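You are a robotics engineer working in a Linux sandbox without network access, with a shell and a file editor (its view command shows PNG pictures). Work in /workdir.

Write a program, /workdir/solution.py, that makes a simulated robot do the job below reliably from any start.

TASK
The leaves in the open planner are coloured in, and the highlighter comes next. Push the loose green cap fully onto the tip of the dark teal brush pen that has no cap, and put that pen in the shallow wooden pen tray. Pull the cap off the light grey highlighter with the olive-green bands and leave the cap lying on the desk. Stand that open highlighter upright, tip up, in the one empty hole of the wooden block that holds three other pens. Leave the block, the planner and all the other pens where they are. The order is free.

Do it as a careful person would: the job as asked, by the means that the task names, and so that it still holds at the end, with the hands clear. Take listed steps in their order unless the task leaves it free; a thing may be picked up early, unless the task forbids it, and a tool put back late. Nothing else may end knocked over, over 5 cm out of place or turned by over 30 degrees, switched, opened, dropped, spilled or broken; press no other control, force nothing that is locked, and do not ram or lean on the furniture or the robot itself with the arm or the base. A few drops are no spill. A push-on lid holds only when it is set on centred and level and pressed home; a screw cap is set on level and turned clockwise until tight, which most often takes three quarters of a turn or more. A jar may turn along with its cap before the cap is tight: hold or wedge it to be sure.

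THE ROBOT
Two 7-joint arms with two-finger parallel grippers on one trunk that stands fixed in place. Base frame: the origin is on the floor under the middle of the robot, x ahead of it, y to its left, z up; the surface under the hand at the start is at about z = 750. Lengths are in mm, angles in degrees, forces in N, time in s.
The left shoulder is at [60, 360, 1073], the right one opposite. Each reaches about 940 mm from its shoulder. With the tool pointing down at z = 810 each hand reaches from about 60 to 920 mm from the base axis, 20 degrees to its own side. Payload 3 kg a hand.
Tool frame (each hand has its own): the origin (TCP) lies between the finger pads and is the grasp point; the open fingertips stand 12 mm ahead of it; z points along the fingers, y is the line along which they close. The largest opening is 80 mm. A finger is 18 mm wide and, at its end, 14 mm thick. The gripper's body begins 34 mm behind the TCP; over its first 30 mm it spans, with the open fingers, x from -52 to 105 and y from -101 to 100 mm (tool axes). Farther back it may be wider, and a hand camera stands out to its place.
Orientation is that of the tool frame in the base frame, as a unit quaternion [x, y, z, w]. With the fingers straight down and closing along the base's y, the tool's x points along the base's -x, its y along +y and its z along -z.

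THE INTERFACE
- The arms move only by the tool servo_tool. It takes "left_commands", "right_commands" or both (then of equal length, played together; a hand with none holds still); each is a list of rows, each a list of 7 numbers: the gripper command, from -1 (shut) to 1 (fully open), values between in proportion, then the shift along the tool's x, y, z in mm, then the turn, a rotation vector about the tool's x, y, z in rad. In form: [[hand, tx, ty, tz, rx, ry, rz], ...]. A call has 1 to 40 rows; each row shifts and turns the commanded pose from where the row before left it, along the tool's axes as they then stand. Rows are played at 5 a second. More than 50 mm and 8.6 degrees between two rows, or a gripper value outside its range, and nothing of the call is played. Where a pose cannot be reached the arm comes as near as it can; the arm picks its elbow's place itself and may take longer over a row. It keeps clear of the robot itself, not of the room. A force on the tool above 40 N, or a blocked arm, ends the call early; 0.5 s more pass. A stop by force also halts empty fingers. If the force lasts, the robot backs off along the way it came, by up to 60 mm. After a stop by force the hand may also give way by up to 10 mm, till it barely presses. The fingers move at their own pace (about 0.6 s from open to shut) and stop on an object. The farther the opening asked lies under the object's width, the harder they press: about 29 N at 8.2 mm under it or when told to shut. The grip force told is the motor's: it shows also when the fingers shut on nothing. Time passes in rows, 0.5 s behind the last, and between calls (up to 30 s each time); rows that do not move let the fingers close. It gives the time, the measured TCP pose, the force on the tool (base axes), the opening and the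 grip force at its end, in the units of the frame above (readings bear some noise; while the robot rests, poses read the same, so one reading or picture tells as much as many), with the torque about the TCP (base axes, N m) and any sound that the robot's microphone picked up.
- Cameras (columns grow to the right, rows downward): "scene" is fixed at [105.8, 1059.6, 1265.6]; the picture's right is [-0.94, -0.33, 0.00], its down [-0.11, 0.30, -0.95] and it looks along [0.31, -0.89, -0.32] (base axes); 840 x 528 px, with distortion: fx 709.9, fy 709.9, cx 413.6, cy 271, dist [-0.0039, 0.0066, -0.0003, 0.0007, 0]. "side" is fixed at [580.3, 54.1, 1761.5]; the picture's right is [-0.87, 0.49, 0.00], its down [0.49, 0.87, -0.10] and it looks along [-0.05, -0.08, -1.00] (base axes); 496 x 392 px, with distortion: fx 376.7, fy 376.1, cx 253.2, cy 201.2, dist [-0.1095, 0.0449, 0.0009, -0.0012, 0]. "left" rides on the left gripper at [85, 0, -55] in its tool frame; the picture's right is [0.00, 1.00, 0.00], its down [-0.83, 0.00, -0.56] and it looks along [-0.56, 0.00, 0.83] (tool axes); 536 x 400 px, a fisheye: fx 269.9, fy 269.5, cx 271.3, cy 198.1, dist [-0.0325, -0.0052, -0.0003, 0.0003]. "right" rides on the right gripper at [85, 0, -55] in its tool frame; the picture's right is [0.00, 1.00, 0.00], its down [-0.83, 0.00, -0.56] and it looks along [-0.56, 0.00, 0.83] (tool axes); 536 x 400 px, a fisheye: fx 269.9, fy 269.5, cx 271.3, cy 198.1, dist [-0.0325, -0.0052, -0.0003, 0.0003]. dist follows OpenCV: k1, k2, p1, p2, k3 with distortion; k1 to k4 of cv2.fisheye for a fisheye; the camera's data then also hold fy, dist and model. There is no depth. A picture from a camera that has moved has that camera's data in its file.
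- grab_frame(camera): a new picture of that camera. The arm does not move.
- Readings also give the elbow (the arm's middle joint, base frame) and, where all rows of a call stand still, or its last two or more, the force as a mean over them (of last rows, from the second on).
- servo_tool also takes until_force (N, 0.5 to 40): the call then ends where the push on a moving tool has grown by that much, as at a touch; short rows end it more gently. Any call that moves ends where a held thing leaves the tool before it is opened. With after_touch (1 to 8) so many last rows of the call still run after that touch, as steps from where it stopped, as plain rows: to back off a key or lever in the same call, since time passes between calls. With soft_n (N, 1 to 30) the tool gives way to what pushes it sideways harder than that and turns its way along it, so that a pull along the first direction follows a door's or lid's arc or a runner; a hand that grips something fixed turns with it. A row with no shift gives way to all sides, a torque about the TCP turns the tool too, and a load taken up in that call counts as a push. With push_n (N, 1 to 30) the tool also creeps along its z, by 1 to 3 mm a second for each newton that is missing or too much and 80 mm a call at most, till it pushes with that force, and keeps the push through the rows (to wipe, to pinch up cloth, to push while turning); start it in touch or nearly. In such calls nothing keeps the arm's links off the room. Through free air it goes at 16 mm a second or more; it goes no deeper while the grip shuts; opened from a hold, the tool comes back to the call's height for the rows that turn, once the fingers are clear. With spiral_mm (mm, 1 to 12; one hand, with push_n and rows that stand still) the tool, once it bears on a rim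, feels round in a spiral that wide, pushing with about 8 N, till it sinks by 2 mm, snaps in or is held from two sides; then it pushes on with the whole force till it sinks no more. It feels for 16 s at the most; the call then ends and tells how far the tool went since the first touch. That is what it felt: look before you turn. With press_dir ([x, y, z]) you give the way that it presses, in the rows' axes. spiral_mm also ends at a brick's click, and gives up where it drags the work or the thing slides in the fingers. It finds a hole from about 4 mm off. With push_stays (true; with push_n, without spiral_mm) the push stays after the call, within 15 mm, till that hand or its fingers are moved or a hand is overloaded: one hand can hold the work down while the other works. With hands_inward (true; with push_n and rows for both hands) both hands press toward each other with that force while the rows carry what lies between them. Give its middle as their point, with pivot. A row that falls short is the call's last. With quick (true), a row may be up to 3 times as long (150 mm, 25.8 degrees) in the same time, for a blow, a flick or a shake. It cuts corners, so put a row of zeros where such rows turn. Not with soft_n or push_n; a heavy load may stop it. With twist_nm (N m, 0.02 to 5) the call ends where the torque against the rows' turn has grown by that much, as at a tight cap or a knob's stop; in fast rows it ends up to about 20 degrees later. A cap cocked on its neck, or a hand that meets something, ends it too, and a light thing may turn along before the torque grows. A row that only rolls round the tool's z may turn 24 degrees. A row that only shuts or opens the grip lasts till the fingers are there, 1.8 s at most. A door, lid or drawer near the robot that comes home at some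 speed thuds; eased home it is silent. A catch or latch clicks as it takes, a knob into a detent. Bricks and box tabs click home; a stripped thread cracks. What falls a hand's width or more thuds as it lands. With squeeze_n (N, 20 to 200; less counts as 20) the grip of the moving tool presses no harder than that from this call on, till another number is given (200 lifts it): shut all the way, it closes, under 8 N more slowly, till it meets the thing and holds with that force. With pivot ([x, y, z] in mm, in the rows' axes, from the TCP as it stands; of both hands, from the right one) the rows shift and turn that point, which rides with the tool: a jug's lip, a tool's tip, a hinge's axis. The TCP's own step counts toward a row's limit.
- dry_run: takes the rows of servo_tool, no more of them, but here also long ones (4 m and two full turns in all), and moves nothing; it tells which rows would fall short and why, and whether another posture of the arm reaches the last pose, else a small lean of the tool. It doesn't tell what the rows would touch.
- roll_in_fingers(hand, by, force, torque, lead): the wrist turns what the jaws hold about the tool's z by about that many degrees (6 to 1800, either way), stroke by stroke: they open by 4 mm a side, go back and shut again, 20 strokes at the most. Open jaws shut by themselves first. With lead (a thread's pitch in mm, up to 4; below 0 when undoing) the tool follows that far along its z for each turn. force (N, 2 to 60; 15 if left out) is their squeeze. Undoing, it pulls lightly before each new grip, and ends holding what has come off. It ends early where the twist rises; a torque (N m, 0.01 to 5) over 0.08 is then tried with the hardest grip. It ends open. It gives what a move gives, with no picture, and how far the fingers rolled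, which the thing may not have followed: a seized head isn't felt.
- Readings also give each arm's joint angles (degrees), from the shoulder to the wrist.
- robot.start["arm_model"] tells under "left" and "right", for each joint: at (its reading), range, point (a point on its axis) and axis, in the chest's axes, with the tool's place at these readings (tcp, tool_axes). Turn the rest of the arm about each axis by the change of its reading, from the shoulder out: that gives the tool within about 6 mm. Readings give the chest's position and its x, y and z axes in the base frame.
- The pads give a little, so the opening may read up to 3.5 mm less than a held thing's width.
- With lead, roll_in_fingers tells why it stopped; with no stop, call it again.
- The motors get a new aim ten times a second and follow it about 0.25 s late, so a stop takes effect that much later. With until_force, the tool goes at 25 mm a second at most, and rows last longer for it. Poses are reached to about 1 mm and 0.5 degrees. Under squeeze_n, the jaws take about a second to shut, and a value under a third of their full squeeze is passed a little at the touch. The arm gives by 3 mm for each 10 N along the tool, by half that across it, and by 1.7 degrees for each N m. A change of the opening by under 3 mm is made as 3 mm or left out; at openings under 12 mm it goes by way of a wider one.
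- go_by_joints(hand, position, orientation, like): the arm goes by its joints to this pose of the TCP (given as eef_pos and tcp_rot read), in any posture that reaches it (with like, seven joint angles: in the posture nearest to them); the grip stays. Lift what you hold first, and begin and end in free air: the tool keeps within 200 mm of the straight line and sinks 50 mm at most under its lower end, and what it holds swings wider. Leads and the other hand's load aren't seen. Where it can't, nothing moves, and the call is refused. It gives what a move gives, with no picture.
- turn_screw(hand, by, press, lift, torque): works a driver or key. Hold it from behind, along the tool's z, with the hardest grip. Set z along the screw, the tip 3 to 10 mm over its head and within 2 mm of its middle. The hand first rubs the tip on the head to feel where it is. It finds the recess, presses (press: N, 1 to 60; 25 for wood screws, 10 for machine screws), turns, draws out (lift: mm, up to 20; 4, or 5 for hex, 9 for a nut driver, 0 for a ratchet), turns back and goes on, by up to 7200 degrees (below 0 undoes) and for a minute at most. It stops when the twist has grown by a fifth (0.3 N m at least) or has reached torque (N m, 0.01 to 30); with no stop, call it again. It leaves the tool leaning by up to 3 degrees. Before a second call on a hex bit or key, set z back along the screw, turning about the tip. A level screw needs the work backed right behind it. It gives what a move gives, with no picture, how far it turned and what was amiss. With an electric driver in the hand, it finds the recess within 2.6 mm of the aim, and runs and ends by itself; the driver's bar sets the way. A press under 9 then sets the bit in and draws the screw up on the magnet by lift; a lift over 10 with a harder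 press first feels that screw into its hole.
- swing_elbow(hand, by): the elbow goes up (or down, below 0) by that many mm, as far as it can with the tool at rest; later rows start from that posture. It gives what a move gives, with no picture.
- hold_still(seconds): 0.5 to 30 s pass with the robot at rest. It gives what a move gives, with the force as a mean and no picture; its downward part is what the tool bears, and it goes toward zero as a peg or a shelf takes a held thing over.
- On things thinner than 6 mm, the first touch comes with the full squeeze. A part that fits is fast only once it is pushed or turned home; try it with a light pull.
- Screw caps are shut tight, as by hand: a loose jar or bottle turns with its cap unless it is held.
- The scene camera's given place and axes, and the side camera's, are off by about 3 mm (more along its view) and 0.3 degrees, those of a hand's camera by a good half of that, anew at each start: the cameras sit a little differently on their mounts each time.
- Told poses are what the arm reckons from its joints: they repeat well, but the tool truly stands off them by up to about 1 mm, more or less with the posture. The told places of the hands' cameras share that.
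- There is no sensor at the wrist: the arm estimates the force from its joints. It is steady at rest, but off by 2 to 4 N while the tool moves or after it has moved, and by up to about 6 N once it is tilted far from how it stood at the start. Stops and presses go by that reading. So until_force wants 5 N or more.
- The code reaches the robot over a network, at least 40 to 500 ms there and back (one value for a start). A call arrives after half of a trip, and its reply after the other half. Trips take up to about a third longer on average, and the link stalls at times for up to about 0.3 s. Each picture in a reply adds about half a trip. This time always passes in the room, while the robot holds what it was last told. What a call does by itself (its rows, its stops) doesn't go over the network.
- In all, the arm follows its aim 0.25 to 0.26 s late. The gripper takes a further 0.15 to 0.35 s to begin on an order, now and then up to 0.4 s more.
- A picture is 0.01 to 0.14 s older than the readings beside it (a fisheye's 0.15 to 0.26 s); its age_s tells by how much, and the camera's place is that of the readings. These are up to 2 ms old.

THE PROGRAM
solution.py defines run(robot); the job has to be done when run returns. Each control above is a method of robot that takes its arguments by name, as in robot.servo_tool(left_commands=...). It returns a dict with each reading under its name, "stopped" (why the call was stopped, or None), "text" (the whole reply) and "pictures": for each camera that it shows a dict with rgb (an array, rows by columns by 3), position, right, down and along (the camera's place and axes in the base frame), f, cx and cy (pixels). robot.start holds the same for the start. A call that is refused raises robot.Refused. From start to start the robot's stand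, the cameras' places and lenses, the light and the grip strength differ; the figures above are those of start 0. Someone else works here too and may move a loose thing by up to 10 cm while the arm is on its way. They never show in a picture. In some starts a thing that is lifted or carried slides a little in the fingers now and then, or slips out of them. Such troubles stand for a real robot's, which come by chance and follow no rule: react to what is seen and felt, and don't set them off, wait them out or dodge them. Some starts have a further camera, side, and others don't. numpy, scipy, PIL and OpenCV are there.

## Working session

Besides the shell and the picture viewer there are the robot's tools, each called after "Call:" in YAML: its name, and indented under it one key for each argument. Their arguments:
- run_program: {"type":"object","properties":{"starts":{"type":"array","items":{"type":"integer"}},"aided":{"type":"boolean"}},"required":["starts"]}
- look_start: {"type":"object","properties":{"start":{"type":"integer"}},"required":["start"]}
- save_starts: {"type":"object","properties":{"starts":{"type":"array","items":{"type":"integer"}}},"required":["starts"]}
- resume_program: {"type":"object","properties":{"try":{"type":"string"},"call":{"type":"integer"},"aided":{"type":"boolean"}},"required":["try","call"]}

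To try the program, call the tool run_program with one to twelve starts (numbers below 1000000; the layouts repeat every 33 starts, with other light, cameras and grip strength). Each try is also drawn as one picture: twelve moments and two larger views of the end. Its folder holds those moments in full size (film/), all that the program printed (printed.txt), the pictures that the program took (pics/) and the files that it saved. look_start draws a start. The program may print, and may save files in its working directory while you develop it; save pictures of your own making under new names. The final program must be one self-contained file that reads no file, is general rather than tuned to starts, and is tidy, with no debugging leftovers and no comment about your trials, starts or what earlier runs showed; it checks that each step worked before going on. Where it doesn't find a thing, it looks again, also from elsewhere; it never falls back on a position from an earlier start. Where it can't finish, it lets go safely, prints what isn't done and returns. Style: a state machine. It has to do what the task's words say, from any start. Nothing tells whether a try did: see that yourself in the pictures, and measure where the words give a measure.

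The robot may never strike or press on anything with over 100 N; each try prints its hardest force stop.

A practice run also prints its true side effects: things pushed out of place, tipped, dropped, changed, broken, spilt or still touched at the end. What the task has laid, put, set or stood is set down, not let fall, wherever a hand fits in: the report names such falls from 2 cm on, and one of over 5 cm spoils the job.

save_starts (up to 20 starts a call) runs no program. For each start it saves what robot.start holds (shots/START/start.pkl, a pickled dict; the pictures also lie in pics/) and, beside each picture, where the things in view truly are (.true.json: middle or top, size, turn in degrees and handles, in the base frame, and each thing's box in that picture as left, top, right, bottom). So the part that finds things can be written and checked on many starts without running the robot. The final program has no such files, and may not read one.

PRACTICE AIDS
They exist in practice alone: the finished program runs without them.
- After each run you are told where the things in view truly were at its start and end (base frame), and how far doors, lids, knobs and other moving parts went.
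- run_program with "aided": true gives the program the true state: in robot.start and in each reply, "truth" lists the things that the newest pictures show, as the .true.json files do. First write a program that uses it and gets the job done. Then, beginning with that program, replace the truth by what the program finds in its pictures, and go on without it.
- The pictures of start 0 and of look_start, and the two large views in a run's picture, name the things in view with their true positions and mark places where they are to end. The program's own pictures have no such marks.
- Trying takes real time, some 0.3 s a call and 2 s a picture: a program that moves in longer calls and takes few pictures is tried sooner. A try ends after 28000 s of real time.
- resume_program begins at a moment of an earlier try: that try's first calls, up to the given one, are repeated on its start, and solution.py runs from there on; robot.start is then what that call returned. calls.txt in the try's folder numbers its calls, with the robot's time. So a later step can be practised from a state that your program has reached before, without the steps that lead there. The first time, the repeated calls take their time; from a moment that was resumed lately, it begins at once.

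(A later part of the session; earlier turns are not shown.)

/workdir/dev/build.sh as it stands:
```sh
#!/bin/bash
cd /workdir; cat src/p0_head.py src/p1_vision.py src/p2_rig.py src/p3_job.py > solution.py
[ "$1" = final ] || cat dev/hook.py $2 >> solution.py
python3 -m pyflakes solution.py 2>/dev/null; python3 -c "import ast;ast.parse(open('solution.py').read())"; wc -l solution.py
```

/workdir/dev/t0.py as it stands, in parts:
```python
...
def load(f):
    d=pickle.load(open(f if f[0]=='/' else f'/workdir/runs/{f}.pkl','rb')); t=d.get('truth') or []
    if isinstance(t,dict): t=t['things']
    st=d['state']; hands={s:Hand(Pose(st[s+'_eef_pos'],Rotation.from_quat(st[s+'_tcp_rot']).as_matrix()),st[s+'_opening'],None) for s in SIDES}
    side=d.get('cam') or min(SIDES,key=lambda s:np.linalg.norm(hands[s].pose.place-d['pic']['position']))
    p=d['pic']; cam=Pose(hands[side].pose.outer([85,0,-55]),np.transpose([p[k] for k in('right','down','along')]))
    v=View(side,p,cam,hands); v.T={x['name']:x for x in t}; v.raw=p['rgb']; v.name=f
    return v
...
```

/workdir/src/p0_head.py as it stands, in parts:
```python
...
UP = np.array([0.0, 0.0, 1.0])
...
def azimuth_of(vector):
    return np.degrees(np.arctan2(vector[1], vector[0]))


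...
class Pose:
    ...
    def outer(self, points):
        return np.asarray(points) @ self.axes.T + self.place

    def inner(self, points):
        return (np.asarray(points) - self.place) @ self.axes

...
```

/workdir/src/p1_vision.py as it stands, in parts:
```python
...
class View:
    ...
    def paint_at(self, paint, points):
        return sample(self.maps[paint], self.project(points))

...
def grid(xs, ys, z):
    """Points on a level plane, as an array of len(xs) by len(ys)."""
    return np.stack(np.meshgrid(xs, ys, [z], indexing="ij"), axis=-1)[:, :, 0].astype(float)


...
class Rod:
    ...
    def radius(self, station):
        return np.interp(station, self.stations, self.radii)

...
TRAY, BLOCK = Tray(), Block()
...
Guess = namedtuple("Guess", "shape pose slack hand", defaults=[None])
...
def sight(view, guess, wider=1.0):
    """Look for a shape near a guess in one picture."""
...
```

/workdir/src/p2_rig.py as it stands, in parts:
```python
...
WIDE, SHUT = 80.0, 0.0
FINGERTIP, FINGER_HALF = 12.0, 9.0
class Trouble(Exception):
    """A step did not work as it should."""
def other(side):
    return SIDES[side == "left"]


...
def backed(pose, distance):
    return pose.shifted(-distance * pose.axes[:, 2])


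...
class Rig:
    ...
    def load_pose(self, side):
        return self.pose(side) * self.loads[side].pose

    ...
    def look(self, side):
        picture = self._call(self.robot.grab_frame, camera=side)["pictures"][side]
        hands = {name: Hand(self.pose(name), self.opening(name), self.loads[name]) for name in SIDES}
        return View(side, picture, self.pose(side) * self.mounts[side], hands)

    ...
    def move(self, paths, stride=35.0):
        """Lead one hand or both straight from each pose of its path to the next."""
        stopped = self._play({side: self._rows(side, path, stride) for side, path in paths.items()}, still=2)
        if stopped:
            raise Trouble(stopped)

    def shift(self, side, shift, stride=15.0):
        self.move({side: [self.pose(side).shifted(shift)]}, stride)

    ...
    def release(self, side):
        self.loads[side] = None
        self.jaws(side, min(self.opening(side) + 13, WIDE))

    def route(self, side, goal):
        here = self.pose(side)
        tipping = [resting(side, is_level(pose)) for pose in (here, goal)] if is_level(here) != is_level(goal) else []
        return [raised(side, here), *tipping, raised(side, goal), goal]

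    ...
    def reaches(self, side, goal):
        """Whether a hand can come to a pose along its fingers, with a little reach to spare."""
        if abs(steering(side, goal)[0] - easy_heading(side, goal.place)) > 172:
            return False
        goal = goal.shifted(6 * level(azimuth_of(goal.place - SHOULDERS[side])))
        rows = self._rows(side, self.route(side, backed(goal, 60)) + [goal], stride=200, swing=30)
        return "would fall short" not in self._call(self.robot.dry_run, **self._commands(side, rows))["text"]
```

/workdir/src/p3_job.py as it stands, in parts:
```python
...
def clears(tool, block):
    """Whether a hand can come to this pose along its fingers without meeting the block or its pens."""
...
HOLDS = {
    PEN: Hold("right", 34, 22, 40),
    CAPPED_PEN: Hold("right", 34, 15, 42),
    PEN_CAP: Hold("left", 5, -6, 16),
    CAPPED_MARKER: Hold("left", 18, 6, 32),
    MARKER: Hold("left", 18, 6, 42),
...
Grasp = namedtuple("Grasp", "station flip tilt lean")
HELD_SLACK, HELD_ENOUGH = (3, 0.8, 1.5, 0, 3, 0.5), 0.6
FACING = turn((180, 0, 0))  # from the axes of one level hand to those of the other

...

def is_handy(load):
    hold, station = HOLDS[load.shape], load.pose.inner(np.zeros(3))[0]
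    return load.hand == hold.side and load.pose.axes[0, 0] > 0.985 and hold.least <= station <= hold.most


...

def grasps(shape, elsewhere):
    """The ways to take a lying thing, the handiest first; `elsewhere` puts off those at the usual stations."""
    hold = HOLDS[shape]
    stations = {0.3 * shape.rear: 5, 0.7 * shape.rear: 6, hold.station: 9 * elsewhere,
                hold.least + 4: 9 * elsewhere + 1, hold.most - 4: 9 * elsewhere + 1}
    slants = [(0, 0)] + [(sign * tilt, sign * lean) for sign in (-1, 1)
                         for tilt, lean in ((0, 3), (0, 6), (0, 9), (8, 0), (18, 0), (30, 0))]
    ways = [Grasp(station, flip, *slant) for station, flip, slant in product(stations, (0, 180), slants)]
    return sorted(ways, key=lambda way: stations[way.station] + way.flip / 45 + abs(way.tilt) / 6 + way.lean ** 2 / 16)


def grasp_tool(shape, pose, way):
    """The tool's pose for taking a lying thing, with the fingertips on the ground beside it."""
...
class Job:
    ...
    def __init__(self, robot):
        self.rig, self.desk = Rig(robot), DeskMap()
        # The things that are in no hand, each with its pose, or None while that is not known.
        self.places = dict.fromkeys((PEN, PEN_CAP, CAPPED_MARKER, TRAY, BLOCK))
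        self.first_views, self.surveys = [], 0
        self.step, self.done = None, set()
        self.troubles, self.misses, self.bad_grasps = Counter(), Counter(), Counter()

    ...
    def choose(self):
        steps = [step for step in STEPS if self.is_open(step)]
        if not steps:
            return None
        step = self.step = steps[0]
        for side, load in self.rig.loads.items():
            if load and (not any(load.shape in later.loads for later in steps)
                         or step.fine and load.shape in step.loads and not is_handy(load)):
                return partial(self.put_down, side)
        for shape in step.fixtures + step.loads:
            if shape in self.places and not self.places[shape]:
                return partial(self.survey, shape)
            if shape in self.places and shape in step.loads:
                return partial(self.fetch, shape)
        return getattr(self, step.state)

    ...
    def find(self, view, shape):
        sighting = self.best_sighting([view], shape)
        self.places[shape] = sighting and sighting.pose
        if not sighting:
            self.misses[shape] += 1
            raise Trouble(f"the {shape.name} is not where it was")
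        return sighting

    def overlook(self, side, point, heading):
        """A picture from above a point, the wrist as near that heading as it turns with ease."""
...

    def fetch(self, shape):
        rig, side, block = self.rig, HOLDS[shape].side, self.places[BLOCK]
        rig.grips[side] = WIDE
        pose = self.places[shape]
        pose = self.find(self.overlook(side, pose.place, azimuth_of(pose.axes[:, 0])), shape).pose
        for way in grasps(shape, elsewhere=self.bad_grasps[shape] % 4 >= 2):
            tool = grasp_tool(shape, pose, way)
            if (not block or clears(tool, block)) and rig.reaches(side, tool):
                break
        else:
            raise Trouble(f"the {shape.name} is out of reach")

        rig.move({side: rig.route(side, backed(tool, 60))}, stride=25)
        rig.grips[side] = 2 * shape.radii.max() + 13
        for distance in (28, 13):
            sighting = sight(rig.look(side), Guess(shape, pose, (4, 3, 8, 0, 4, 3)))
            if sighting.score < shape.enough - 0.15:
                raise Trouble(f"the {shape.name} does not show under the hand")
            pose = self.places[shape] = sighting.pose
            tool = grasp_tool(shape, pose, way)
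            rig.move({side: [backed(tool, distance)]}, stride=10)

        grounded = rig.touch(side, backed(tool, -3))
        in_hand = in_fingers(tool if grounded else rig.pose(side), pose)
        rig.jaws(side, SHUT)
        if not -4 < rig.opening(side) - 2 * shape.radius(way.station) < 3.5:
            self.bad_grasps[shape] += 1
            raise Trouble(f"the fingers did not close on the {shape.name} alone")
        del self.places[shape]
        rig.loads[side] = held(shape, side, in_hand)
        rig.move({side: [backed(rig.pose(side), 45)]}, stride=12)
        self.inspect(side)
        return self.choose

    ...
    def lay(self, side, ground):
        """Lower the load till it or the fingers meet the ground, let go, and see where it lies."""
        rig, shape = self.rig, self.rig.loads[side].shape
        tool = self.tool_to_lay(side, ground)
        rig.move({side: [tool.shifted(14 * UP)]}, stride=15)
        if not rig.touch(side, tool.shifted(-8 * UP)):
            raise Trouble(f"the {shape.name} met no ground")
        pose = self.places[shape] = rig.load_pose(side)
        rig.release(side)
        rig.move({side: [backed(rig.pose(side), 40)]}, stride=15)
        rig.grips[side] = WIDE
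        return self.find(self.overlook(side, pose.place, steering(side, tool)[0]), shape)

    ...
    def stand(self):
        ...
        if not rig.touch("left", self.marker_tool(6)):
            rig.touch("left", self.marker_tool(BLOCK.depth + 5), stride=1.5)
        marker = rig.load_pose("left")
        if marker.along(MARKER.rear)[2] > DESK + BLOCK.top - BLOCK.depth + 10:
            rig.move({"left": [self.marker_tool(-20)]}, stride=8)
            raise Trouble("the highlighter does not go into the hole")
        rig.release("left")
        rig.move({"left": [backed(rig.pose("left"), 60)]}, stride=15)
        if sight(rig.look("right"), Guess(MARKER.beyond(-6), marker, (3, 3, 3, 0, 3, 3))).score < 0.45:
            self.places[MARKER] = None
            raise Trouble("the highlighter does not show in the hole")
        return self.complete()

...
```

View /workdir/view/a.png

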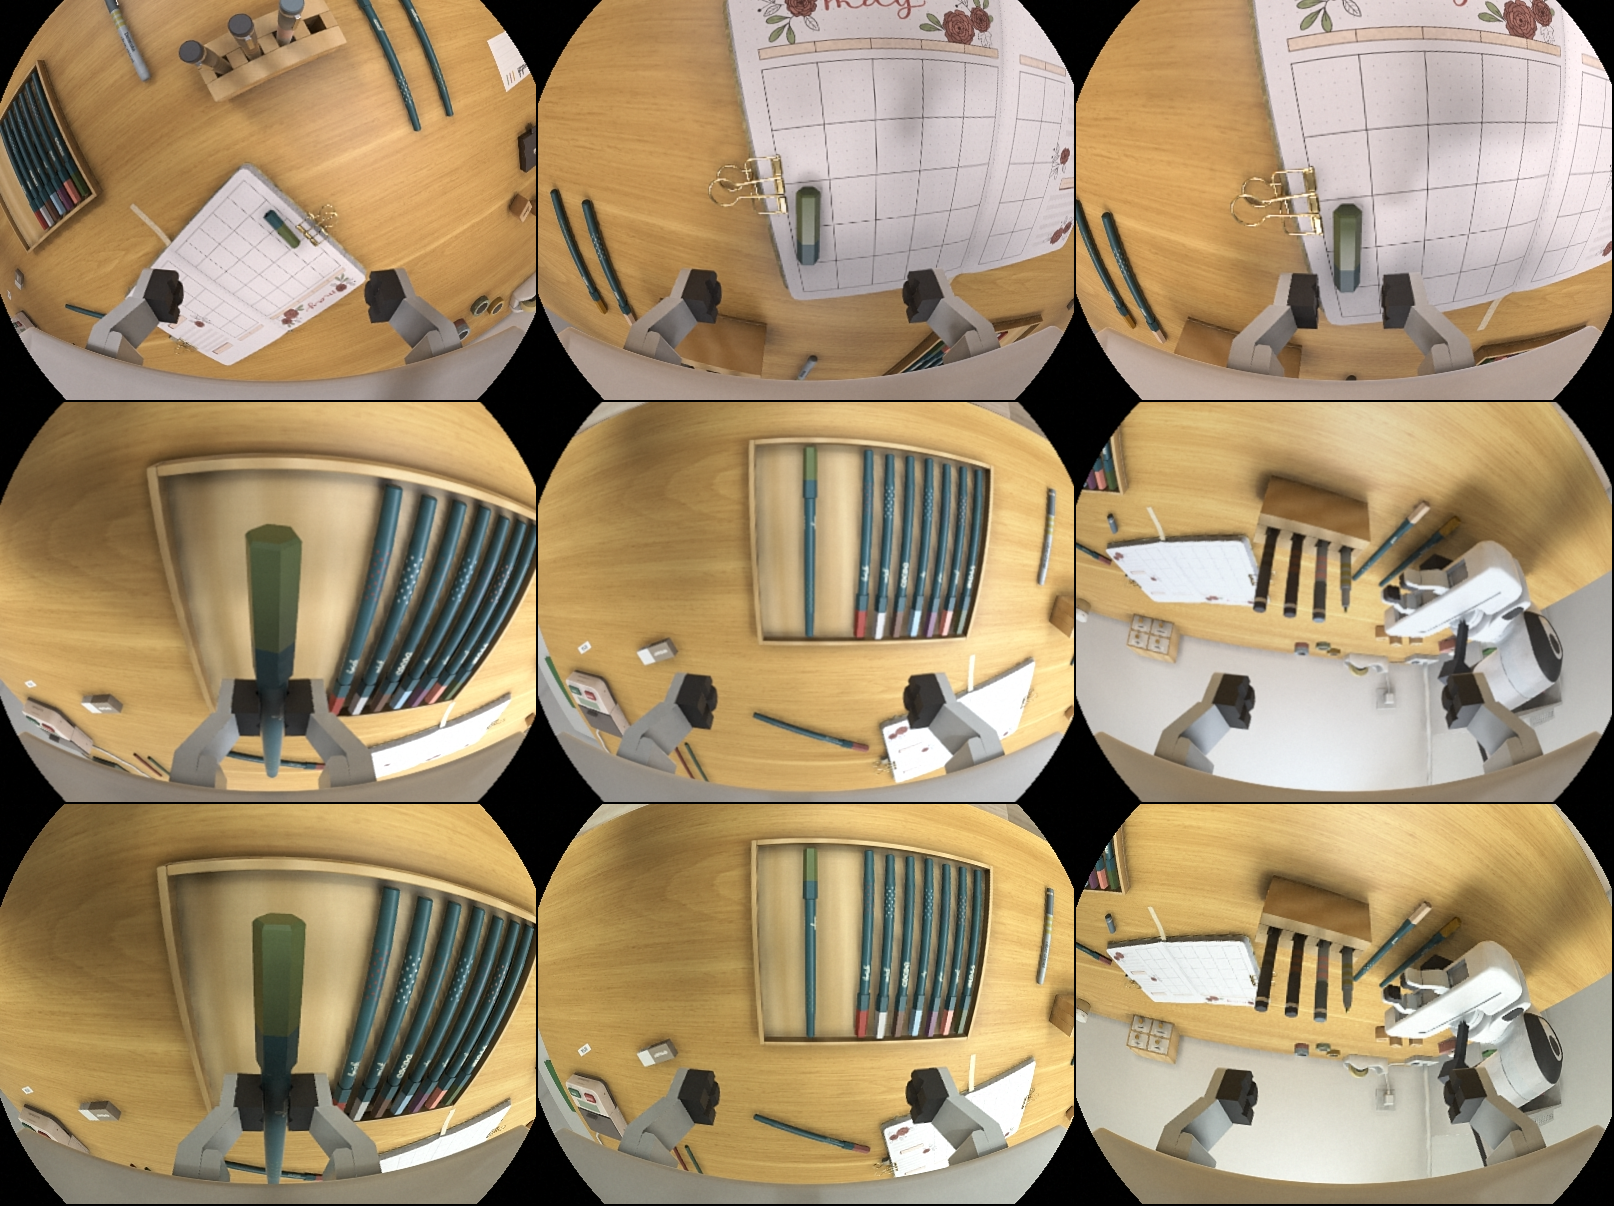

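```bash
cd /workdir && python3 - <<'E'
p='src/p3_job.py'; s=open(p).read()
def rep(a,b):
    global s
    assert s.count(a)==1,(s.count(a),a); s=s.replace(a,b)
rep('''def grasps(shape, elsewhere):
    """The ways to take a lying thing, the handiest first; `elsewhere` puts off those at the usual stations."""
    hold = HOLDS[shape]
    stations = {0.3 * shape.rear: 5, 0.7 * shape.rear: 6, hold.station: 9 * elsewhere,
                hold.least + 4: 9 * elsewhere + 1, hold.most - 4: 9 * elsewhere + 1}
    slants = [(0, 0)] + [(sign * tilt, sign * lean) for sign in (-1, 1)
                         for tilt, lean in ((0, 3), (0, 6), (0, 9), (8, 0), (18, 0), (30, 0))]
    ways = [Grasp(station, flip, *slant) for station, flip, slant in product(stations, (0, 180), slants)]
    return sorted(ways, key=lambda way: stations[way.station] + way.flip / 45 + abs(way.tilt) / 6 + way.lean ** 2 / 16)
''','''def crowding(sighting, station):
    """The share of the ground under the fingers that other things take up, for a grasp at this station."""
    aside = sighting.guess.shape.radius(station) + np.linspace(4, 20, 9)
    feet = grid(station + np.linspace(-1, 1, 9) * (FINGER_HALF + 2), np.r_[-aside, aside], 0)
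    return sighting.view.paint_at("thing", sighting.pose.outer(feet)).mean()


def grasps(sighting, failed):
    """The ways to take a lying thing, the handiest first; those at stations that have failed come later."""
    shape = sighting.guess.shape
    hold = HOLDS[shape]
    stations = {0.3 * shape.rear: 5, 0.7 * shape.rear: 6, hold.least + 4: 1, hold.most - 4: 1, hold.station: 0}
    stations = {s: cost + 20 * crowding(sighting, s) + 4 * failed[shape, s] for s, cost in stations.items()}
    slants = [(0, 0)] + [(sign * tilt, sign * lean) for sign in (-1, 1)
                         for tilt, lean in ((0, 3), (0, 6), (0, 9), (8, 0), (18, 0), (30, 0))]
    ways = [Grasp(station, flip, *slant) for station, flip, slant in product(stations, (0, 180), slants)]
    return sorted(ways, key=lambda way: stations[way.station] + way.flip / 45 + abs(way.tilt) / 6 + way.lean ** 2 / 16)
''')
rep('''def is_handy(load):
    hold, station = HOLDS[load.shape], load.pose.inner(np.zeros(3))[0]
    return load.hand == hold.side and load.pose.axes[0, 0] > 0.985 and hold.least <= station <= hold.most
''','''def is_handy(load, fine=True):
    hold, station = HOLDS[load.shape], load.pose.inner(np.zeros(3))[0]
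    return load.hand == hold.side and (not fine or load.pose.axes[0, 0] > 0.985 and hold.least <= station <= hold.most)
''')
rep('''        self.step, self.done = None, set()
''','''        self.step, self.done, self.too_far = None, set(), set()
''')
rep('''                         or step.fine and load.shape in step.loads and not is_handy(load)):
                return partial(self.put_down, side)
        for shape in step.fixtures + step.loads:
            if shape in self.places and not self.places[shape]:
                return partial(self.survey, shape)
            if shape in self.places and shape in step.loads:
                return partial(self.fetch, shape)
''','''                         or load.shape in step.loads and not is_handy(load, step.fine)):
                return partial(self.put_down, side)
        for shape in sorted(step.fixtures + step.loads, key=lambda shape: shape not in self.too_far):
            if shape in self.places and not self.places[shape]:
                return partial(self.survey, shape)
            if shape in self.places and shape in step.loads:
                side = other(HOLDS[shape].side) if shape in self.too_far else HOLDS[shape].side
                return partial(self.put_down, side) if self.rig.loads[side] else partial(self.fetch, shape, side)
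''')
rep('''    def fetch(self, shape):
        rig, side, block = self.rig, HOLDS[shape].side, self.places[BLOCK]
        rig.grips[side] = WIDE
        pose = self.places[shape]
        pose = self.find(self.overlook(side, pose.place, azimuth_of(pose.axes[:, 0])), shape).pose
        for way in grasps(shape, elsewhere=self.bad_grasps[shape] % 4 >= 2):
            tool = grasp_tool(shape, pose, way)
            if (not block or clears(tool, block)) and rig.reaches(side, tool):
                break
        else:
            raise Trouble(f"the {shape.name} is out of reach")

        rig.move({side: rig.route(side, backed(tool, 60))}, stride=25)
        rig.grips[side] = 2 * shape.radii.max() + 13
        for distance in (28, 13):
            sighting = sight(rig.look(side), Guess(shape, pose, (4, 3, 8, 0, 4, 3)))
            if sighting.score < shape.enough - 0.15:
''','''    def fetch(self, shape, side):
        rig, pose, block = self.rig, self.places[shape], self.places[BLOCK]
        rig.grips[side] = WIDE
        sighting = self.find(self.overlook(side, pose.place, azimuth_of(pose.axes[:, 0])), shape)
        pose = sighting.pose
        for way in grasps(sighting, self.bad_grasps):
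            tool = grasp_tool(shape, pose, way)
            if (not block or clears(tool, block)) and rig.reaches(side, tool):
                break
        else:
            self.too_far ^= {shape}
            raise Trouble(f"the {shape.name} is out of the {side} hand's reach")

        rig.move({side: rig.route(side, backed(tool, 60))}, stride=25)
        rig.grips[side] = 2 * shape.radii.max() + 13
        for distance in (28, 13):
            sighting = sight(rig.look(side), Guess(shape, pose, (4, 3, 8, 0, 4, 3)))
            if sighting.score < CLOSE_ENOUGH:
''')
rep('''            self.bad_grasps[shape] += 1
''','''            self.bad_grasps[shape, way.station] += 1
''')
rep('''        del self.places[shape]
''','''        del self.places[shape]
        self.too_far.discard(shape)
''')
rep('''HELD_SLACK, HELD_ENOUGH = (3, 0.8, 1.5, 0, 3, 0.5), 0.6
''','''HELD_SLACK = (3, 0.8, 1.5, 0, 3, 0.5)
# The scores that count for a thing in a hand, under a hand and in the hole, where glare and shade dull its paints.
HELD_ENOUGH, CLOSE_ENOUGH, HOLE_ENOUGH = 0.6, 0.5, 0.3
''')
rep('''        pose = self.places[shape] = rig.load_pose(side)
        rig.release(side)
''','''        pose = self.places[shape] = rig.load_pose(side)
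        rig.shift(side, 2 * UP)
        rig.release(side)
''')
rep('.score < 0.45:','.score < HOLE_ENOUGH:')
open(p,'w').write(s)
E
dev/build.sh dev; cat > dev/log.sh <<'E'
#!/bin/bash
cut -c1-${2:-170} /workdir/runs/$1/printed.txt | grep -v '^ *$'
E
chmod +x dev/log.sh; dev/log.sh 014_start6 | grep -A12 "FETCH brush"; dev/log.sh 014_start6 | tail -22
```

```text
1357 solution.py
  5.4 c6 FETCH brush pen
    scan v05r brush pen         0.94/1.0 [ 821.2 -100.4  758.9] az98 el2 err[ 3.2  3.6 -8.1]
    scan v05r brush pen         0.76/1.0 [ 822.9 -112.4  756.4] az-82 el-0 err[  4.9  -8.4 -10.6]
    see  v05r brush pen         0.94/1.0 [ 821.1 -100.7  760. ] az98 el3 err[ 3.1  3.3 -7. ]
       DRY right hand would fall short: row 3, 4 (row 3: the arm is stretched; short by 19.0 mm and 0.0 degrees; no clear posture reaches the last pose from here; it does
       DRY right hand would fall short: row 4 (row 4: the arm is stretched; short by 11.0 mm and 0.0 degrees; no clear posture reaches the last pose from here; it does wi
       DRY right hand would fall short: row 3, 4 (row 3: the arm is stretched; short by 58.0 mm and 0.0 degrees; no clear posture reaches the last pose from here; it does
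       DRY right hand would fall short: row 3, 4 (row 3: the arm is stretched; short by 15.0 mm and 0.0 degrees; no clear posture reaches the last pose from here; it does
       DRY right hand would fall short: row 3, 4 (row 3: the arm is stretched; short by 20.0 mm and 0.0 degrees; no clear posture reaches the last pose from here; it does
       DRY right hand would fall short: row 3, 4 (row 3: the arm is stretched; short by 44.0 mm and 0.0 degrees; no clear posture reaches the last pose from here; it does
       DRY right hand would fall short: row 4 (row 4: the arm is stretched; short by 50.0 mm and 0.0 degrees; no clear posture reaches the last pose from here; it does wi
    see  v06r brush pen         0.91/1.0 [ 820.4 -104.   762.3] az98 el6 err[ 2.4  0.  -4.7]
    see  v07r brush pen         0.84/1.0 [ 820.5 -103.1  764.7] az98 el7 err[ 2.5  0.9 -2.3]
    scan v31r highlighter's cap 0.89/1.0 [ 638.9 -130.   760. ] az99 el-0 err[-2.1 -3.   5. ]
    see  v31r highlighter's cap 0.93/1.0 [ 639.  -129.6  758. ] az-80 el1 err[-2.  -2.6  3. ]
253.6 c108 STAND
    scan v32r wooden block      0.96/1.0 [566.9 219.5 749.4] az90 el-0
    scan v32r wooden block      0.83/1.0 [567.4 219.6 749.4] az-90 el-0
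    see  v32r wooden block      0.96/1.0 [567.2 219.5 749.2] az90 el-0
    see  v34r wooden block      0.96/1.0 [567.5 219.8 748.9] az90 el-0
    see  v33l open highlighter* 0.82/0.5 [-16.1  -2.2   5.1] az1 el-1 err[2.1 1.3 3.9]
    see  v34r open highlighter* 0.76/0.7 [-21.   -0.1   3.7] az-0 el0 err[ 0.   2.7 -1. ]
    fuse wooden block [570.  219.2 749.2] az90 el-0 
    fuse open highlighter [-19.3  -0.7   5.2] az0 el0  err[0.5 1.2 0.7]
    see  v36r wooden block      0.96/0.9 [567.8 220.  748.8] az90 el-0
    see  v35l open highlighter* 0.73/0.4 [-18.8  -2.1   7.1] az0 el-1 err[ 2.  -1.   1.5]
    see  v36r open highlighter* 0.78/0.7 [-21.9  -0.2   3.5] az-0 el0 err[ 0.1  2.6 -2.6]
    fuse wooden block [570.8 219.1 749.2] az90 el-0 
    fuse open highlighter [-19.3  -0.7   5.3] az0 el0  err[0.7 0.8 0. ]
    273.6 c119 touch left False at [570.6 264.5 882.8] off [ 0.2  0.8 -0.1]
    280.9 c120 touch left True at [569.9 264.1 836. ] off [-0.5  0.4  6.1]
    282.4 c121 jaws left 23 23.0 0.0
    see  v37r open highlighter  0.63/1.0 [567.6 258.1 813.6] az23 el85 err[-2.4  2.1 -2.4]
284.2 c123 WITHDRAW
END 292.0 c125 {} ['lay_cap', 'mate', 'press', 'stand', 'stow', 'uncap', 'withdraw']
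```

Call:
run_program:
  starts: [9,19,20,21,22,23,24,25]
  aided: true

```text
start 9: the program ran to its end; ended at 298 s after 128 calls; force stops 0; side effects: none; picture: runs/015_start9/film.png
truly, at the start (base frame, mm): sage brush pen middle [818.0, -104.0, 767.0], turned 13.0 degrees; pen tray top [500.0, -150.0, 755.0], turned -90.0 degrees; olive highlighter middle [468.0, 100.0, 756.0], turned -90.0 degrees; marker stand's hole top [570.0, 256.0, 754.0], turned 90.0 degrees; blush highlighter cap middle [571.0, 230.0, 872.0], turned 180.0 degrees; sepia fineliner cap middle [571.0, 204.0, 872.0], turned 180.0 degrees; black fineliner cap middle [571.0, 178.0, 872.0], turned 180.0 degrees; brick brush pen middle [494.0, -167.0, 760.0], turned -90.0 degrees; mist brush pen middle [496.0, -147.0, 760.0], turned -90.0 degrees; cocoa brush pen middle [495.0, -126.0, 760.0], turned -90.0 degrees; pen tray middle [500.0, -150.0, 758.0], turned -90.0 degrees; brick pen cap middle [570.0, -167.0, 761.0], turned -90.0 degrees; sky brush pen middle [494.0, -106.0, 760.0], turned -90.0 degrees; mist pen cap middle [572.0, -147.0, 761.0], turned -90.0 degrees; cocoa pen cap middle [571.0, -126.0, 761.0], turned -90.0 degrees; plum brush pen middle [496.0, -85.0, 760.0], turned -90.0 degrees
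truly, at the end (base frame, mm): sage brush pen middle [506.0, -221.0, 761.0], turned 91.0 degrees; pen tray top [500.0, -150.0, 755.0], turned -90.0 degrees; olive highlighter middle [572.0, 258.0, 816.0], turned -1.0 degrees; marker stand's hole top [571.0, 257.0, 754.0], turned 90.0 degrees; blush highlighter cap middle [571.0, 231.0, 872.0], turned 180.0 degrees; sepia fineliner cap middle [571.0, 205.0, 872.0], turned 180.0 degrees; black fineliner cap middle [571.0, 179.0, 872.0], turned 180.0 degrees; blush highlighter middle [570.0, 231.0, 816.0], turned 180.0 degrees; sepia fineliner middle [570.0, 205.0, 816.0], turned 180.0 degrees; black fineliner middle [570.0, 179.0, 816.0], turned 180.0 degrees; sand pen cap middle [535.0, 330.0, 756.0], turned 90.0 degrees; ochre pen cap middle [535.0, 380.0, 756.0], turned 90.0 degrees; sand brush pen middle [611.0, 330.0, 755.0], turned 90.0 degrees; marker stand middle [570.0, 218.0, 779.0], turned 90.0 degrees; ochre brush pen middle [611.0, 380.0, 755.0], turned 90.0 degrees; eraser middle [630.0, -420.0, 756.0], turned -70.0 degrees
truly, parts that move: binder clip lever turns from 0 (shut) to 67 (open) degrees: 32.9 at the start, 32.2 to 32.9 on the way, 32.4 at the end; planner cover turns from 0 (shut) to 180 (open) degrees: 177.9 at the start, 177.9 to 178 on the way, 177.9 at the end; binder clip lever turns from 0 (shut) to 68 (open) degrees: 31.4 at the start, 31.4 to 31.4 on the way, 31.4 at the end; binder clip lever turns from 0 (shut) to 67 (open) degrees: 32.2 at the start, 32.2 to 33.7 on the way, 33.1 at the end; binder clip lever turns from 0 (shut) to 68 (open) degrees: 31.4 at the start, 31.4 to 31.4 on the way, 31.4 at the end
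 c123 touch left True at [572.2 266.  832.3] off [-0.5  0.1  5.5]
    288.1 c124 jaws left 23 22.8 0.1
    see  v37r open highlighter  0.74/1.0 [574.9 257.  815.8] az26 el88 err[ 2.9 -1.  -0.2]
290.0 c126 WITHDRAW
                                                                                                                                                                                                                                                                                                                                                                                                                                                                                                                                                                                                                                                                                                                                                                                                                                                                                                                                                                                                                                                                                                                                                                                                                                                                                                                                                                                                                                                                                                                                                                                                                                                                                                                                                                                                                                                                                                                                                                                                                                                                                                                                                                                                                                                                          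              
END 297.9 c128 {} ['lay_cap', 'mate', 'press', 'stand', 'stow', 'uncap', 'withdraw']

start 19: the program ran to its end; ended at 301 s after 120 calls; force stops 0; side effects: none; picture: runs/015_start19/film.png
truly, at the start (base frame, mm): sage brush pen middle [768.0, -154.0, 767.0], turned 13.0 degrees; pen tray top [450.0, -200.0, 755.0], turned -90.0 degrees; olive highlighter middle [418.0, 50.0, 756.0], turned -90.0 degrees; marker stand's hole top [520.0, 206.0, 754.0], turned 90.0 degrees; blush highlighter cap middle [521.0, 180.0, 872.0], turned 180.0 degrees; sepia fineliner cap middle [521.0, 154.0, 872.0], turned 180.0 degrees; black fineliner cap middle [521.0, 128.0, 872.0], turned 180.0 degrees; blush highlighter middle [520.0, 180.0, 816.0], turned 180.0 degrees; sepia fineliner middle [520.0, 154.0, 816.0], turned 180.0 degrees; black fineliner middle [520.0, 128.0, 816.0], turned 180.0 degrees; marker stand middle [520.0, 167.0, 779.0], turned 90.0 degrees; sand brush pen middle [561.0, 280.0, 755.0], turned 90.0 degrees; sand pen cap middle [485.0, 280.0, 756.0], turned 90.0 degrees; ochre brush pen middle [561.0, 330.0, 755.0], turned 90.0 degrees; ochre pen cap middle [485.0, 330.0, 756.0], turned 90.0 degrees; binder clip lever middle [701.0, 131.0, 765.0], turned to 32.9 degrees (shut 0.0, open 67.0)
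truly, at the end (base frame, mm): sage brush pen middle [456.0, -271.0, 760.0], turned 90.0 degrees; pen tray top [450.0, -200.0, 755.0], turned -90.0 degrees; olive highlighter middle [519.0, 206.0, 816.0], turned -1.0 degrees; marker stand's hole top [520.0, 206.0, 754.0], turned 90.0 degrees; blush highlighter cap middle [521.0, 180.0, 872.0], turned 180.0 degrees; sepia fineliner cap middle [521.0, 154.0, 872.0], turned 180.0 degrees; black fineliner cap middle [521.0, 128.0, 872.0], turned 180.0 degrees; ochre brush pen middle [561.0, 330.0, 755.0], turned 90.0 degrees; sand brush pen middle [561.0, 280.0, 755.0], turned 90.0 degrees; sand pen cap middle [485.0, 280.0, 756.0], turned 90.0 degrees; brick pen cap middle [520.0, -217.0, 761.0], turned -90.0 degrees; eraser middle [580.0, -470.0, 756.0], turned -70.0 degrees; mist pen cap middle [522.0, -197.0, 761.0], turned -90.0 degrees; marker stand middle [520.0, 167.0, 779.0], turned 90.0 degrees; rose brush pen middle [717.0, -267.0, 755.0], turned 154.0 degrees; cocoa pen cap middle [521.0, -176.0, 761.0], turned -90.0 degrees
truly, parts that move: binder clip lever turns from 0 (shut) to 67 (open) degrees: 32.9 at the start, 32.3 to 32.9 on the way, 32.3 at the end; binder clip lever turns from 0 (shut) to 67 (open) degrees: 32.9 at the start, 32.4 to 33.2 on the way, 33.2 at the end; planner cover turns from 0 (shut) to 180 (open) degrees: 177.9 at the start, 177.9 to 178 on the way, 177.9 at the end; binder clip lever turns from 0 (shut) to 68 (open) degrees: 31.4 at the start, 31.4 to 31.4 on the way, 31.4 at the end; binder clip lever turns from 0 (shut) to 68 (open) degrees: 31.4 at the start, 31.4 to 31.4 on the way, 31.4 at the end; binder clip lever turns from 0 (shut) to 67 (open) degrees: 32 at the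 start, 32 to 32 on the way, 32 at the end
 c115 touch left True at [520.1 214.1 835.3] off [ 0.7 -0.2  5.2]
    290.1 c116 jaws left 23 22.8 0.1
    see  v37r open highlighter  0.67/1.0 [520.7 206.6 812.5] az28 el87 err[ 1.7  0.6 -3.5]
292.1 c118 WITHDRAW
                                                                                                                                                                                                                                                                                                                                                                                                                                                                                                                                                                                                                                                                                                                                                                                                                                                                                                                                                                                                                                                                                                                                                                                                                                                                                                                                                                                                                                                                                                                                                                                                                                                                                                                                                                                                                                                                                                                                                                                                                                                                                                                                                                                                                               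                                                         
END 300.7 c120 {} ['lay_cap', 'mate', 'press', 'stand', 'stow', 'uncap', 'withdraw']

start 20: the program ran to its end; ended at 299 s after 133 calls; force stops 1, the hardest at 40 N; side effects: none; picture: runs/015_start20/film.png
truly, at the start (base frame, mm): sage brush pen middle [768.0, -104.0, 767.0], turned 13.0 degrees; pen tray top [450.0, -150.0, 755.0], turned -90.0 degrees; olive highlighter middle [418.0, 100.0, 756.0], turned -90.0 degrees; marker stand's hole top [520.0, 256.0, 754.0], turned 90.0 degrees; sepia fineliner cap middle [521.0, 204.0, 872.0], turned 180.0 degrees; blush highlighter cap middle [521.0, 230.0, 872.0], turned 180.0 degrees; black fineliner cap middle [521.0, 178.0, 872.0], turned 180.0 degrees; sepia fineliner middle [520.0, 204.0, 816.0], turned 180.0 degrees; blush highlighter middle [520.0, 230.0, 816.0], turned 180.0 degrees; black fineliner middle [520.0, 178.0, 816.0], turned 180.0 degrees; marker stand middle [520.0, 217.0, 779.0], turned 90.0 degrees; brick pen cap middle [520.0, -167.0, 761.0], turned -90.0 degrees; mist pen cap middle [522.0, -147.0, 761.0], turned -90.0 degrees; binder clip lever middle [701.0, 181.0, 765.0], turned to 32.9 degrees (shut 0.0, open 67.0); sand brush pen middle [561.0, 330.0, 755.0], turned 90.0 degrees; cocoa pen cap middle [521.0, -126.0, 761.0], turned -90.0 degrees
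truly, at the end (base frame, mm): sage brush pen middle [457.0, -222.0, 760.0], turned 91.0 degrees; pen tray top [450.0, -150.0, 755.0], turned -90.0 degrees; olive highlighter middle [520.0, 257.0, 816.0], turned -1.0 degrees; marker stand's hole top [520.0, 256.0, 754.0], turned 90.0 degrees; blush highlighter cap middle [521.0, 230.0, 872.0], turned 180.0 degrees; sepia fineliner cap middle [521.0, 204.0, 872.0], turned 180.0 degrees; black fineliner cap middle [521.0, 178.0, 872.0], turned 180.0 degrees; blush highlighter middle [520.0, 230.0, 816.0], turned 180.0 degrees; sepia fineliner middle [520.0, 204.0, 816.0], turned 180.0 degrees; sand brush pen middle [561.0, 330.0, 755.0], turned 90.0 degrees; ochre brush pen middle [561.0, 380.0, 755.0], turned 90.0 degrees; black fineliner middle [520.0, 178.0, 816.0], turned 180.0 degrees; marker stand middle [520.0, 217.0, 779.0], turned 90.0 degrees; eraser middle [580.0, -420.0, 756.0], turned -70.0 degrees; sand pen cap middle [485.0, 330.0, 756.0], turned 90.0 degrees; ochre pen cap middle [485.0, 380.0, 756.0], turned 90.0 degrees
truly, parts that move: binder clip lever turns from 0 (shut) to 67 (open) degrees: 32.9 at the start, 32 to 32.9 on the way, 32 at the end; binder clip lever turns from 0 (shut) to 67 (open) degrees: 32.9 at the start, 32.8 to 34.5 on the way, 34.5 at the end; planner cover turns from 0 (shut) to 180 (open) degrees: 177.9 at the start, 177.9 to 177.9 on the way, 177.9 at the end; binder clip lever turns from 0 (shut) to 68 (open) degrees: 31.4 at the start, 31.4 to 31.4 on the way, 31.4 at the end; binder clip lever turns from 0 (shut) to 68 (open) degrees: 31.4 at the start, 31.4 to 31.4 on the way, 31.4 at the end
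left True at [520.1 264.  837.4] off [-0.2  0.5  6.1]
    288.8 c129 jaws left 23 23.0 0.0
    see  v40r open highlighter  0.58/1.0 [521.2 260.6 815.7] az-166 el89 err[ 1.2  3.6 -0.3]
290.8 c131 WITHDRAW
                                                                                                                                                                                                                                                                                                                                                                                                                                                                                                                                                                                                                                                                                                                                                                                                                                                                                                                                                                                                                                                                                                                                                                                                                                                                                                                                                                                                                                                                                                                                                                                                                                                                                                                                                                                                                                                                                                                                                                                                                                                                                                                                                                                                                                                                                    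    
END 298.9 c133 {'uncap': 1} ['lay_cap', 'mate', 'press', 'stand', 'stow', 'uncap', 'withdraw']

start 21: the program ran to its end; ended at 289 s after 120 calls; force stops 0; side effects: none; picture: runs/015_start21/film.png
truly, at the start (base frame, mm): sage brush pen middle [768.0, -154.0, 767.0], turned 13.0 degrees; pen tray top [450.0, -200.0, 755.0], turned -90.0 degrees; olive highlighter middle [418.0, 50.0, 756.0], turned -90.0 degrees; marker stand's hole top [520.0, 206.0, 754.0], turned 90.0 degrees; sepia fineliner cap middle [521.0, 154.0, 872.0], turned -180.0 degrees; blush highlighter cap middle [521.0, 180.0, 872.0], turned -180.0 degrees; black fineliner cap middle [521.0, 128.0, 872.0], turned -180.0 degrees; sepia fineliner middle [520.0, 154.0, 816.0], turned -180.0 degrees; blush highlighter middle [520.0, 180.0, 816.0], turned -180.0 degrees; black fineliner middle [520.0, 128.0, 816.0], turned -180.0 degrees; marker stand middle [520.0, 167.0, 779.0], turned 90.0 degrees; brick pen cap middle [520.0, -217.0, 761.0], turned -90.0 degrees; mist pen cap middle [522.0, -197.0, 761.0], turned -90.0 degrees; cocoa pen cap middle [521.0, -176.0, 761.0], turned -90.0 degrees; sky pen cap middle [520.0, -156.0, 761.0], turned -90.0 degrees; binder clip lever middle [701.0, 131.0, 765.0], turned to 32.9 degrees (shut 0.0, open 67.0)
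truly, at the end (base frame, mm): sage brush pen middle [456.0, -271.0, 761.0], turned 90.0 degrees; pen tray top [450.0, -200.0, 755.0], turned -90.0 degrees; olive highlighter middle [520.0, 207.0, 816.0], turned 1.0 degrees; marker stand's hole top [520.0, 206.0, 754.0], turned 90.0 degrees; blush highlighter cap middle [521.0, 180.0, 872.0], turned 180.0 degrees; sepia fineliner cap middle [521.0, 154.0, 872.0], turned 180.0 degrees; black fineliner cap middle [521.0, 128.0, 872.0], turned 180.0 degrees; ochre brush pen middle [561.0, 330.0, 755.0], turned 90.0 degrees; blush highlighter middle [520.0, 180.0, 816.0], turned 180.0 degrees; sand brush pen middle [561.0, 280.0, 755.0], turned 90.0 degrees; ochre pen cap middle [485.0, 330.0, 756.0], turned 90.0 degrees; sand pen cap middle [485.0, 280.0, 756.0], turned 90.0 degrees; sepia fineliner middle [520.0, 154.0, 816.0], turned 180.0 degrees; brick pen cap middle [520.0, -217.0, 761.0], turned -90.0 degrees; eraser middle [580.0, -470.0, 756.0], turned -70.0 degrees; mist pen cap middle [522.0, -197.0, 761.0], turned -90.0 degrees
truly, parts that move: binder clip lever turns from 0 (shut) to 67 (open) degrees: 32.9 at the start, 32.4 to 32.9 on the way, 32.4 at the end; binder clip lever turns from 0 (shut) to 67 (open) degrees: 32.9 at the start, 32.7 to 33.8 on the way, 33.8 at the end; binder clip lever turns from 0 (shut) to 68 (open) degrees: 31.4 at the start, 31.4 to 31.4 on the way, 31.4 at the end; planner cover turns from 0 (shut) to 180 (open) degrees: 177.9 at the start, 177.9 to 177.9 on the way, 177.9 at the end; binder clip lever turns from 0 (shut) to 68 (open) degrees: 31.4 at the start, 31.4 to 31.4 on the way, 31.4 at the end
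 c115 touch left True at [519.9 214.  835.7] off [-0.3  0.3  6.3]
    278.4 c116 jaws left 23 23.1 0.0
    see  v37r open highlighter  0.52/1.0 [520.7 208.9 815.1] az11 el89 err[ 0.7  1.9 -0.9]
280.3 c118 WITHDRAW
                                                                                                                                                                                                                                                                                                                                                                                                                                                                                                                                                                                                                                                                                                                                                                                                                                                                                                                                                                                                                                                                                                                                                                                                                                                                                                                                                                                                                                                                                                                                                                                                                                                                                                                                                                                                                                                                                                                                                                                                                                                                                                                                                                                                                                                                          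              
END 288.8 c120 {} ['lay_cap', 'mate', 'press', 'stand', 'stow', 'uncap', 'withdraw']

start 22: the program ran to its end; ended at 269 s after 120 calls; force stops 0; side effects: none; picture: runs/015_start22/film.png
truly, at the start (base frame, mm): sage brush pen middle [768.0, -104.0, 767.0], turned 13.0 degrees; pen tray top [450.0, -150.0, 755.0], turned -90.0 degrees; olive highlighter middle [418.0, 100.0, 756.0], turned -90.0 degrees; marker stand's hole top [520.0, 256.0, 754.0], turned 90.0 degrees; blush highlighter cap middle [521.0, 230.0, 872.0], turned -180.0 degrees; sepia fineliner cap middle [521.0, 204.0, 872.0], turned -180.0 degrees; black fineliner cap middle [521.0, 178.0, 872.0], turned -180.0 degrees; blush highlighter middle [520.0, 230.0, 816.0], turned -180.0 degrees; sepia fineliner middle [520.0, 204.0, 816.0], turned -180.0 degrees; black fineliner middle [520.0, 178.0, 816.0], turned -180.0 degrees; marker stand middle [520.0, 217.0, 779.0], turned 90.0 degrees; rose brush pen middle [717.0, -217.0, 755.0], turned 154.0 degrees; sand brush pen middle [561.0, 330.0, 755.0], turned 90.0 degrees; brick pen cap middle [520.0, -167.0, 761.0], turned -90.0 degrees; mist pen cap middle [522.0, -147.0, 761.0], turned -90.0 degrees; cocoa pen cap middle [521.0, -126.0, 761.0], turned -90.0 degrees
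truly, at the end (base frame, mm): sage brush pen middle [455.0, -219.0, 761.0], turned 90.0 degrees; pen tray top [450.0, -150.0, 755.0], turned -90.0 degrees; olive highlighter middle [519.0, 257.0, 816.0], turned 0.0 degrees; marker stand's hole top [520.0, 256.0, 754.0], turned 90.0 degrees; blush highlighter cap middle [521.0, 230.0, 872.0], turned 180.0 degrees; sepia fineliner cap middle [521.0, 204.0, 872.0], turned 180.0 degrees; black fineliner cap middle [521.0, 178.0, 872.0], turned 180.0 degrees; blush highlighter middle [520.0, 230.0, 816.0], turned 180.0 degrees; sepia fineliner middle [520.0, 204.0, 816.0], turned 180.0 degrees; sand brush pen middle [561.0, 330.0, 755.0], turned 90.0 degrees; ochre brush pen middle [561.0, 380.0, 755.0], turned 90.0 degrees; black fineliner middle [520.0, 178.0, 816.0], turned 180.0 degrees; eraser middle [580.0, -420.0, 756.0], turned -70.0 degrees; marker stand middle [520.0, 217.0, 779.0], turned 90.0 degrees; sand pen cap middle [485.0, 330.0, 756.0], turned 90.0 degrees; brick pen cap middle [520.0, -167.0, 761.0], turned -90.0 degrees
truly, parts that move: binder clip lever turns from 0 (shut) to 67 (open) degrees: 32.9 at the start, 32.4 to 34.1 on the way, 33.4 at the end; planner cover turns from 0 (shut) to 180 (open) degrees: 177.9 at the start, 177.9 to 178 on the way, 177.9 at the end; binder clip lever turns from 0 (shut) to 68 (open) degrees: 31.4 at the start, 31.4 to 31.4 on the way, 31.4 at the end; binder clip lever turns from 0 (shut) to 68 (open) degrees: 31.4 at the start, 31.4 to 31.4 on the way, 31.4 at the end; binder clip lever turns from 0 (shut) to 67 (open) degrees: 32.4 at the start, 32 to 32.4 on the way, 32.3 at the end
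7.6 c115 touch left True at [519.6 265.2 836.2] off [0.7 0.4 5.5]
    259.2 c116 jaws left 23 22.9 0.0
    see  v37r open highlighter  0.55/1.0 [522.3 254.  813.3] az40 el90 err[ 3.3 -3.  -2.7]
261.0 c118 WITHDRAW
                                                                                                                                                                                                                                                                                                                                                                                                                                                                                                                                                                                                                                                                                                                                                                                                                                                                                                                                                                                                                                                                                                                                                                                                                                                                                                                                                                                                                                                                                                                                                                                                                                                                                                                                                                                                                                                                                                                                                                                                                                                                                                                                                                                                                                                                          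              
END 268.9 c120 {} ['lay_cap', 'mate', 'press', 'stand', 'stow', 'uncap', 'withdraw']

start 23: the program ran to its end; ended at 872 s after 273 calls; force stops 0; side effects: none; picture: runs/015_start23/film.png
truly, at the start (base frame, mm): sage brush pen middle [768.0, -154.0, 767.0], turned 13.0 degrees; pen tray top [450.0, -200.0, 755.0], turned -90.0 degrees; olive highlighter middle [418.0, 50.0, 756.0], turned -90.0 degrees; marker stand's hole top [520.0, 206.0, 754.0], turned 90.0 degrees; sepia fineliner cap middle [521.0, 154.0, 872.0], turned -180.0 degrees; blush highlighter cap middle [521.0, 180.0, 872.0], turned -180.0 degrees; black fineliner cap middle [521.0, 128.0, 872.0], turned -180.0 degrees; sepia fineliner middle [520.0, 154.0, 816.0], turned -180.0 degrees; blush highlighter middle [520.0, 180.0, 816.0], turned -180.0 degrees; black fineliner middle [520.0, 128.0, 816.0], turned -180.0 degrees; marker stand middle [520.0, 167.0, 779.0], turned 90.0 degrees; sand pen cap middle [485.0, 280.0, 756.0], turned 90.0 degrees; sand brush pen middle [561.0, 280.0, 755.0], turned 90.0 degrees; binder clip lever middle [701.0, 131.0, 765.0], turned to 32.9 degrees (shut 0.0, open 67.0); ochre pen cap middle [485.0, 330.0, 756.0], turned 90.0 degrees; ochre brush pen middle [561.0, 330.0, 755.0], turned 90.0 degrees
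truly, at the end (base frame, mm): sage brush pen middle [588.0, -206.0, 755.0], turned -170.0 degrees; pen tray top [450.0, -200.0, 755.0], turned -90.0 degrees; olive highlighter middle [518.0, 206.0, 816.0], turned 1.0 degrees; marker stand's hole top [520.0, 206.0, 754.0], turned 90.0 degrees; blush highlighter cap middle [521.0, 180.0, 872.0], turned 180.0 degrees; sepia fineliner cap middle [521.0, 154.0, 872.0], turned 180.0 degrees; black fineliner cap middle [521.0, 128.0, 872.0], turned 180.0 degrees; ochre brush pen middle [561.0, 330.0, 755.0], turned 90.0 degrees; blush highlighter middle [520.0, 180.0, 816.0], turned 180.0 degrees; sand brush pen middle [561.0, 280.0, 755.0], turned 90.0 degrees; ochre pen cap middle [485.0, 330.0, 756.0], turned 90.0 degrees; sand pen cap middle [485.0, 280.0, 756.0], turned 90.0 degrees; sepia fineliner middle [520.0, 154.0, 816.0], turned 180.0 degrees; brick pen cap middle [520.0, -217.0, 761.0], turned -90.0 degrees; eraser middle [580.0, -470.0, 756.0], turned -70.0 degrees; mist pen cap middle [522.0, -197.0, 761.0], turned -90.0 degrees
truly, parts that move: binder clip lever turns from 0 (shut) to 67 (open) degrees: 32.9 at the start, 32.2 to 34 on the way, 32.2 at the end; binder clip lever turns from 0 (shut) to 67 (open) degrees: 32.9 at the start, 32.3 to 33.8 on the way, 32.3 at the end; binder clip lever turns from 0 (shut) to 68 (open) degrees: 31.4 at the start, 31.4 to 31.4 on the way, 31.4 at the end; planner cover turns from 0 (shut) to 180 (open) degrees: 177.9 at the start, 177.9 to 177.9 on the way, 177.9 at the end; binder clip lever turns from 0 (shut) to 68 (open) degrees: 31.4 at the start, 31.4 to 31.4 on the way, 31.4 at the end; ink pad lid turns from 0 (shut) to 175 (open) degrees: -0 at the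 start, -0 to -0 on the way, -0 at the end
ighter  0.65/1.0 [516.5 202.3 810.5] az26 el85 err[-1.5 -3.7 -5.5]
863.7 c271 WITHDRAW
Not done: set the green cap on the brush pen
Not done: push the green cap home
Not done: lay the brush pen in the tray
                                                                                                                                                                                                                                                                                                                                                                                                                                                                                                                                                                                                                                                                                                                                                                                                                                                                                                                                                                                                                                                                                                                                                                                                                                                                                                                                                                                                                                                                                                                                                                                                                                                                                                                                                                                                                                                                                                                                                                                                                                                                                                                                                                                                                                       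                                                 
END 871.8 c273 {'press': 1, 'mate': 8, 'uncap': 2} ['lay_cap', 'stand', 'uncap', 'withdraw']

start 24: the program ran to its end; ended at 280 s after 120 calls; force stops 0; side effects: none; picture: runs/015_start24/film.png
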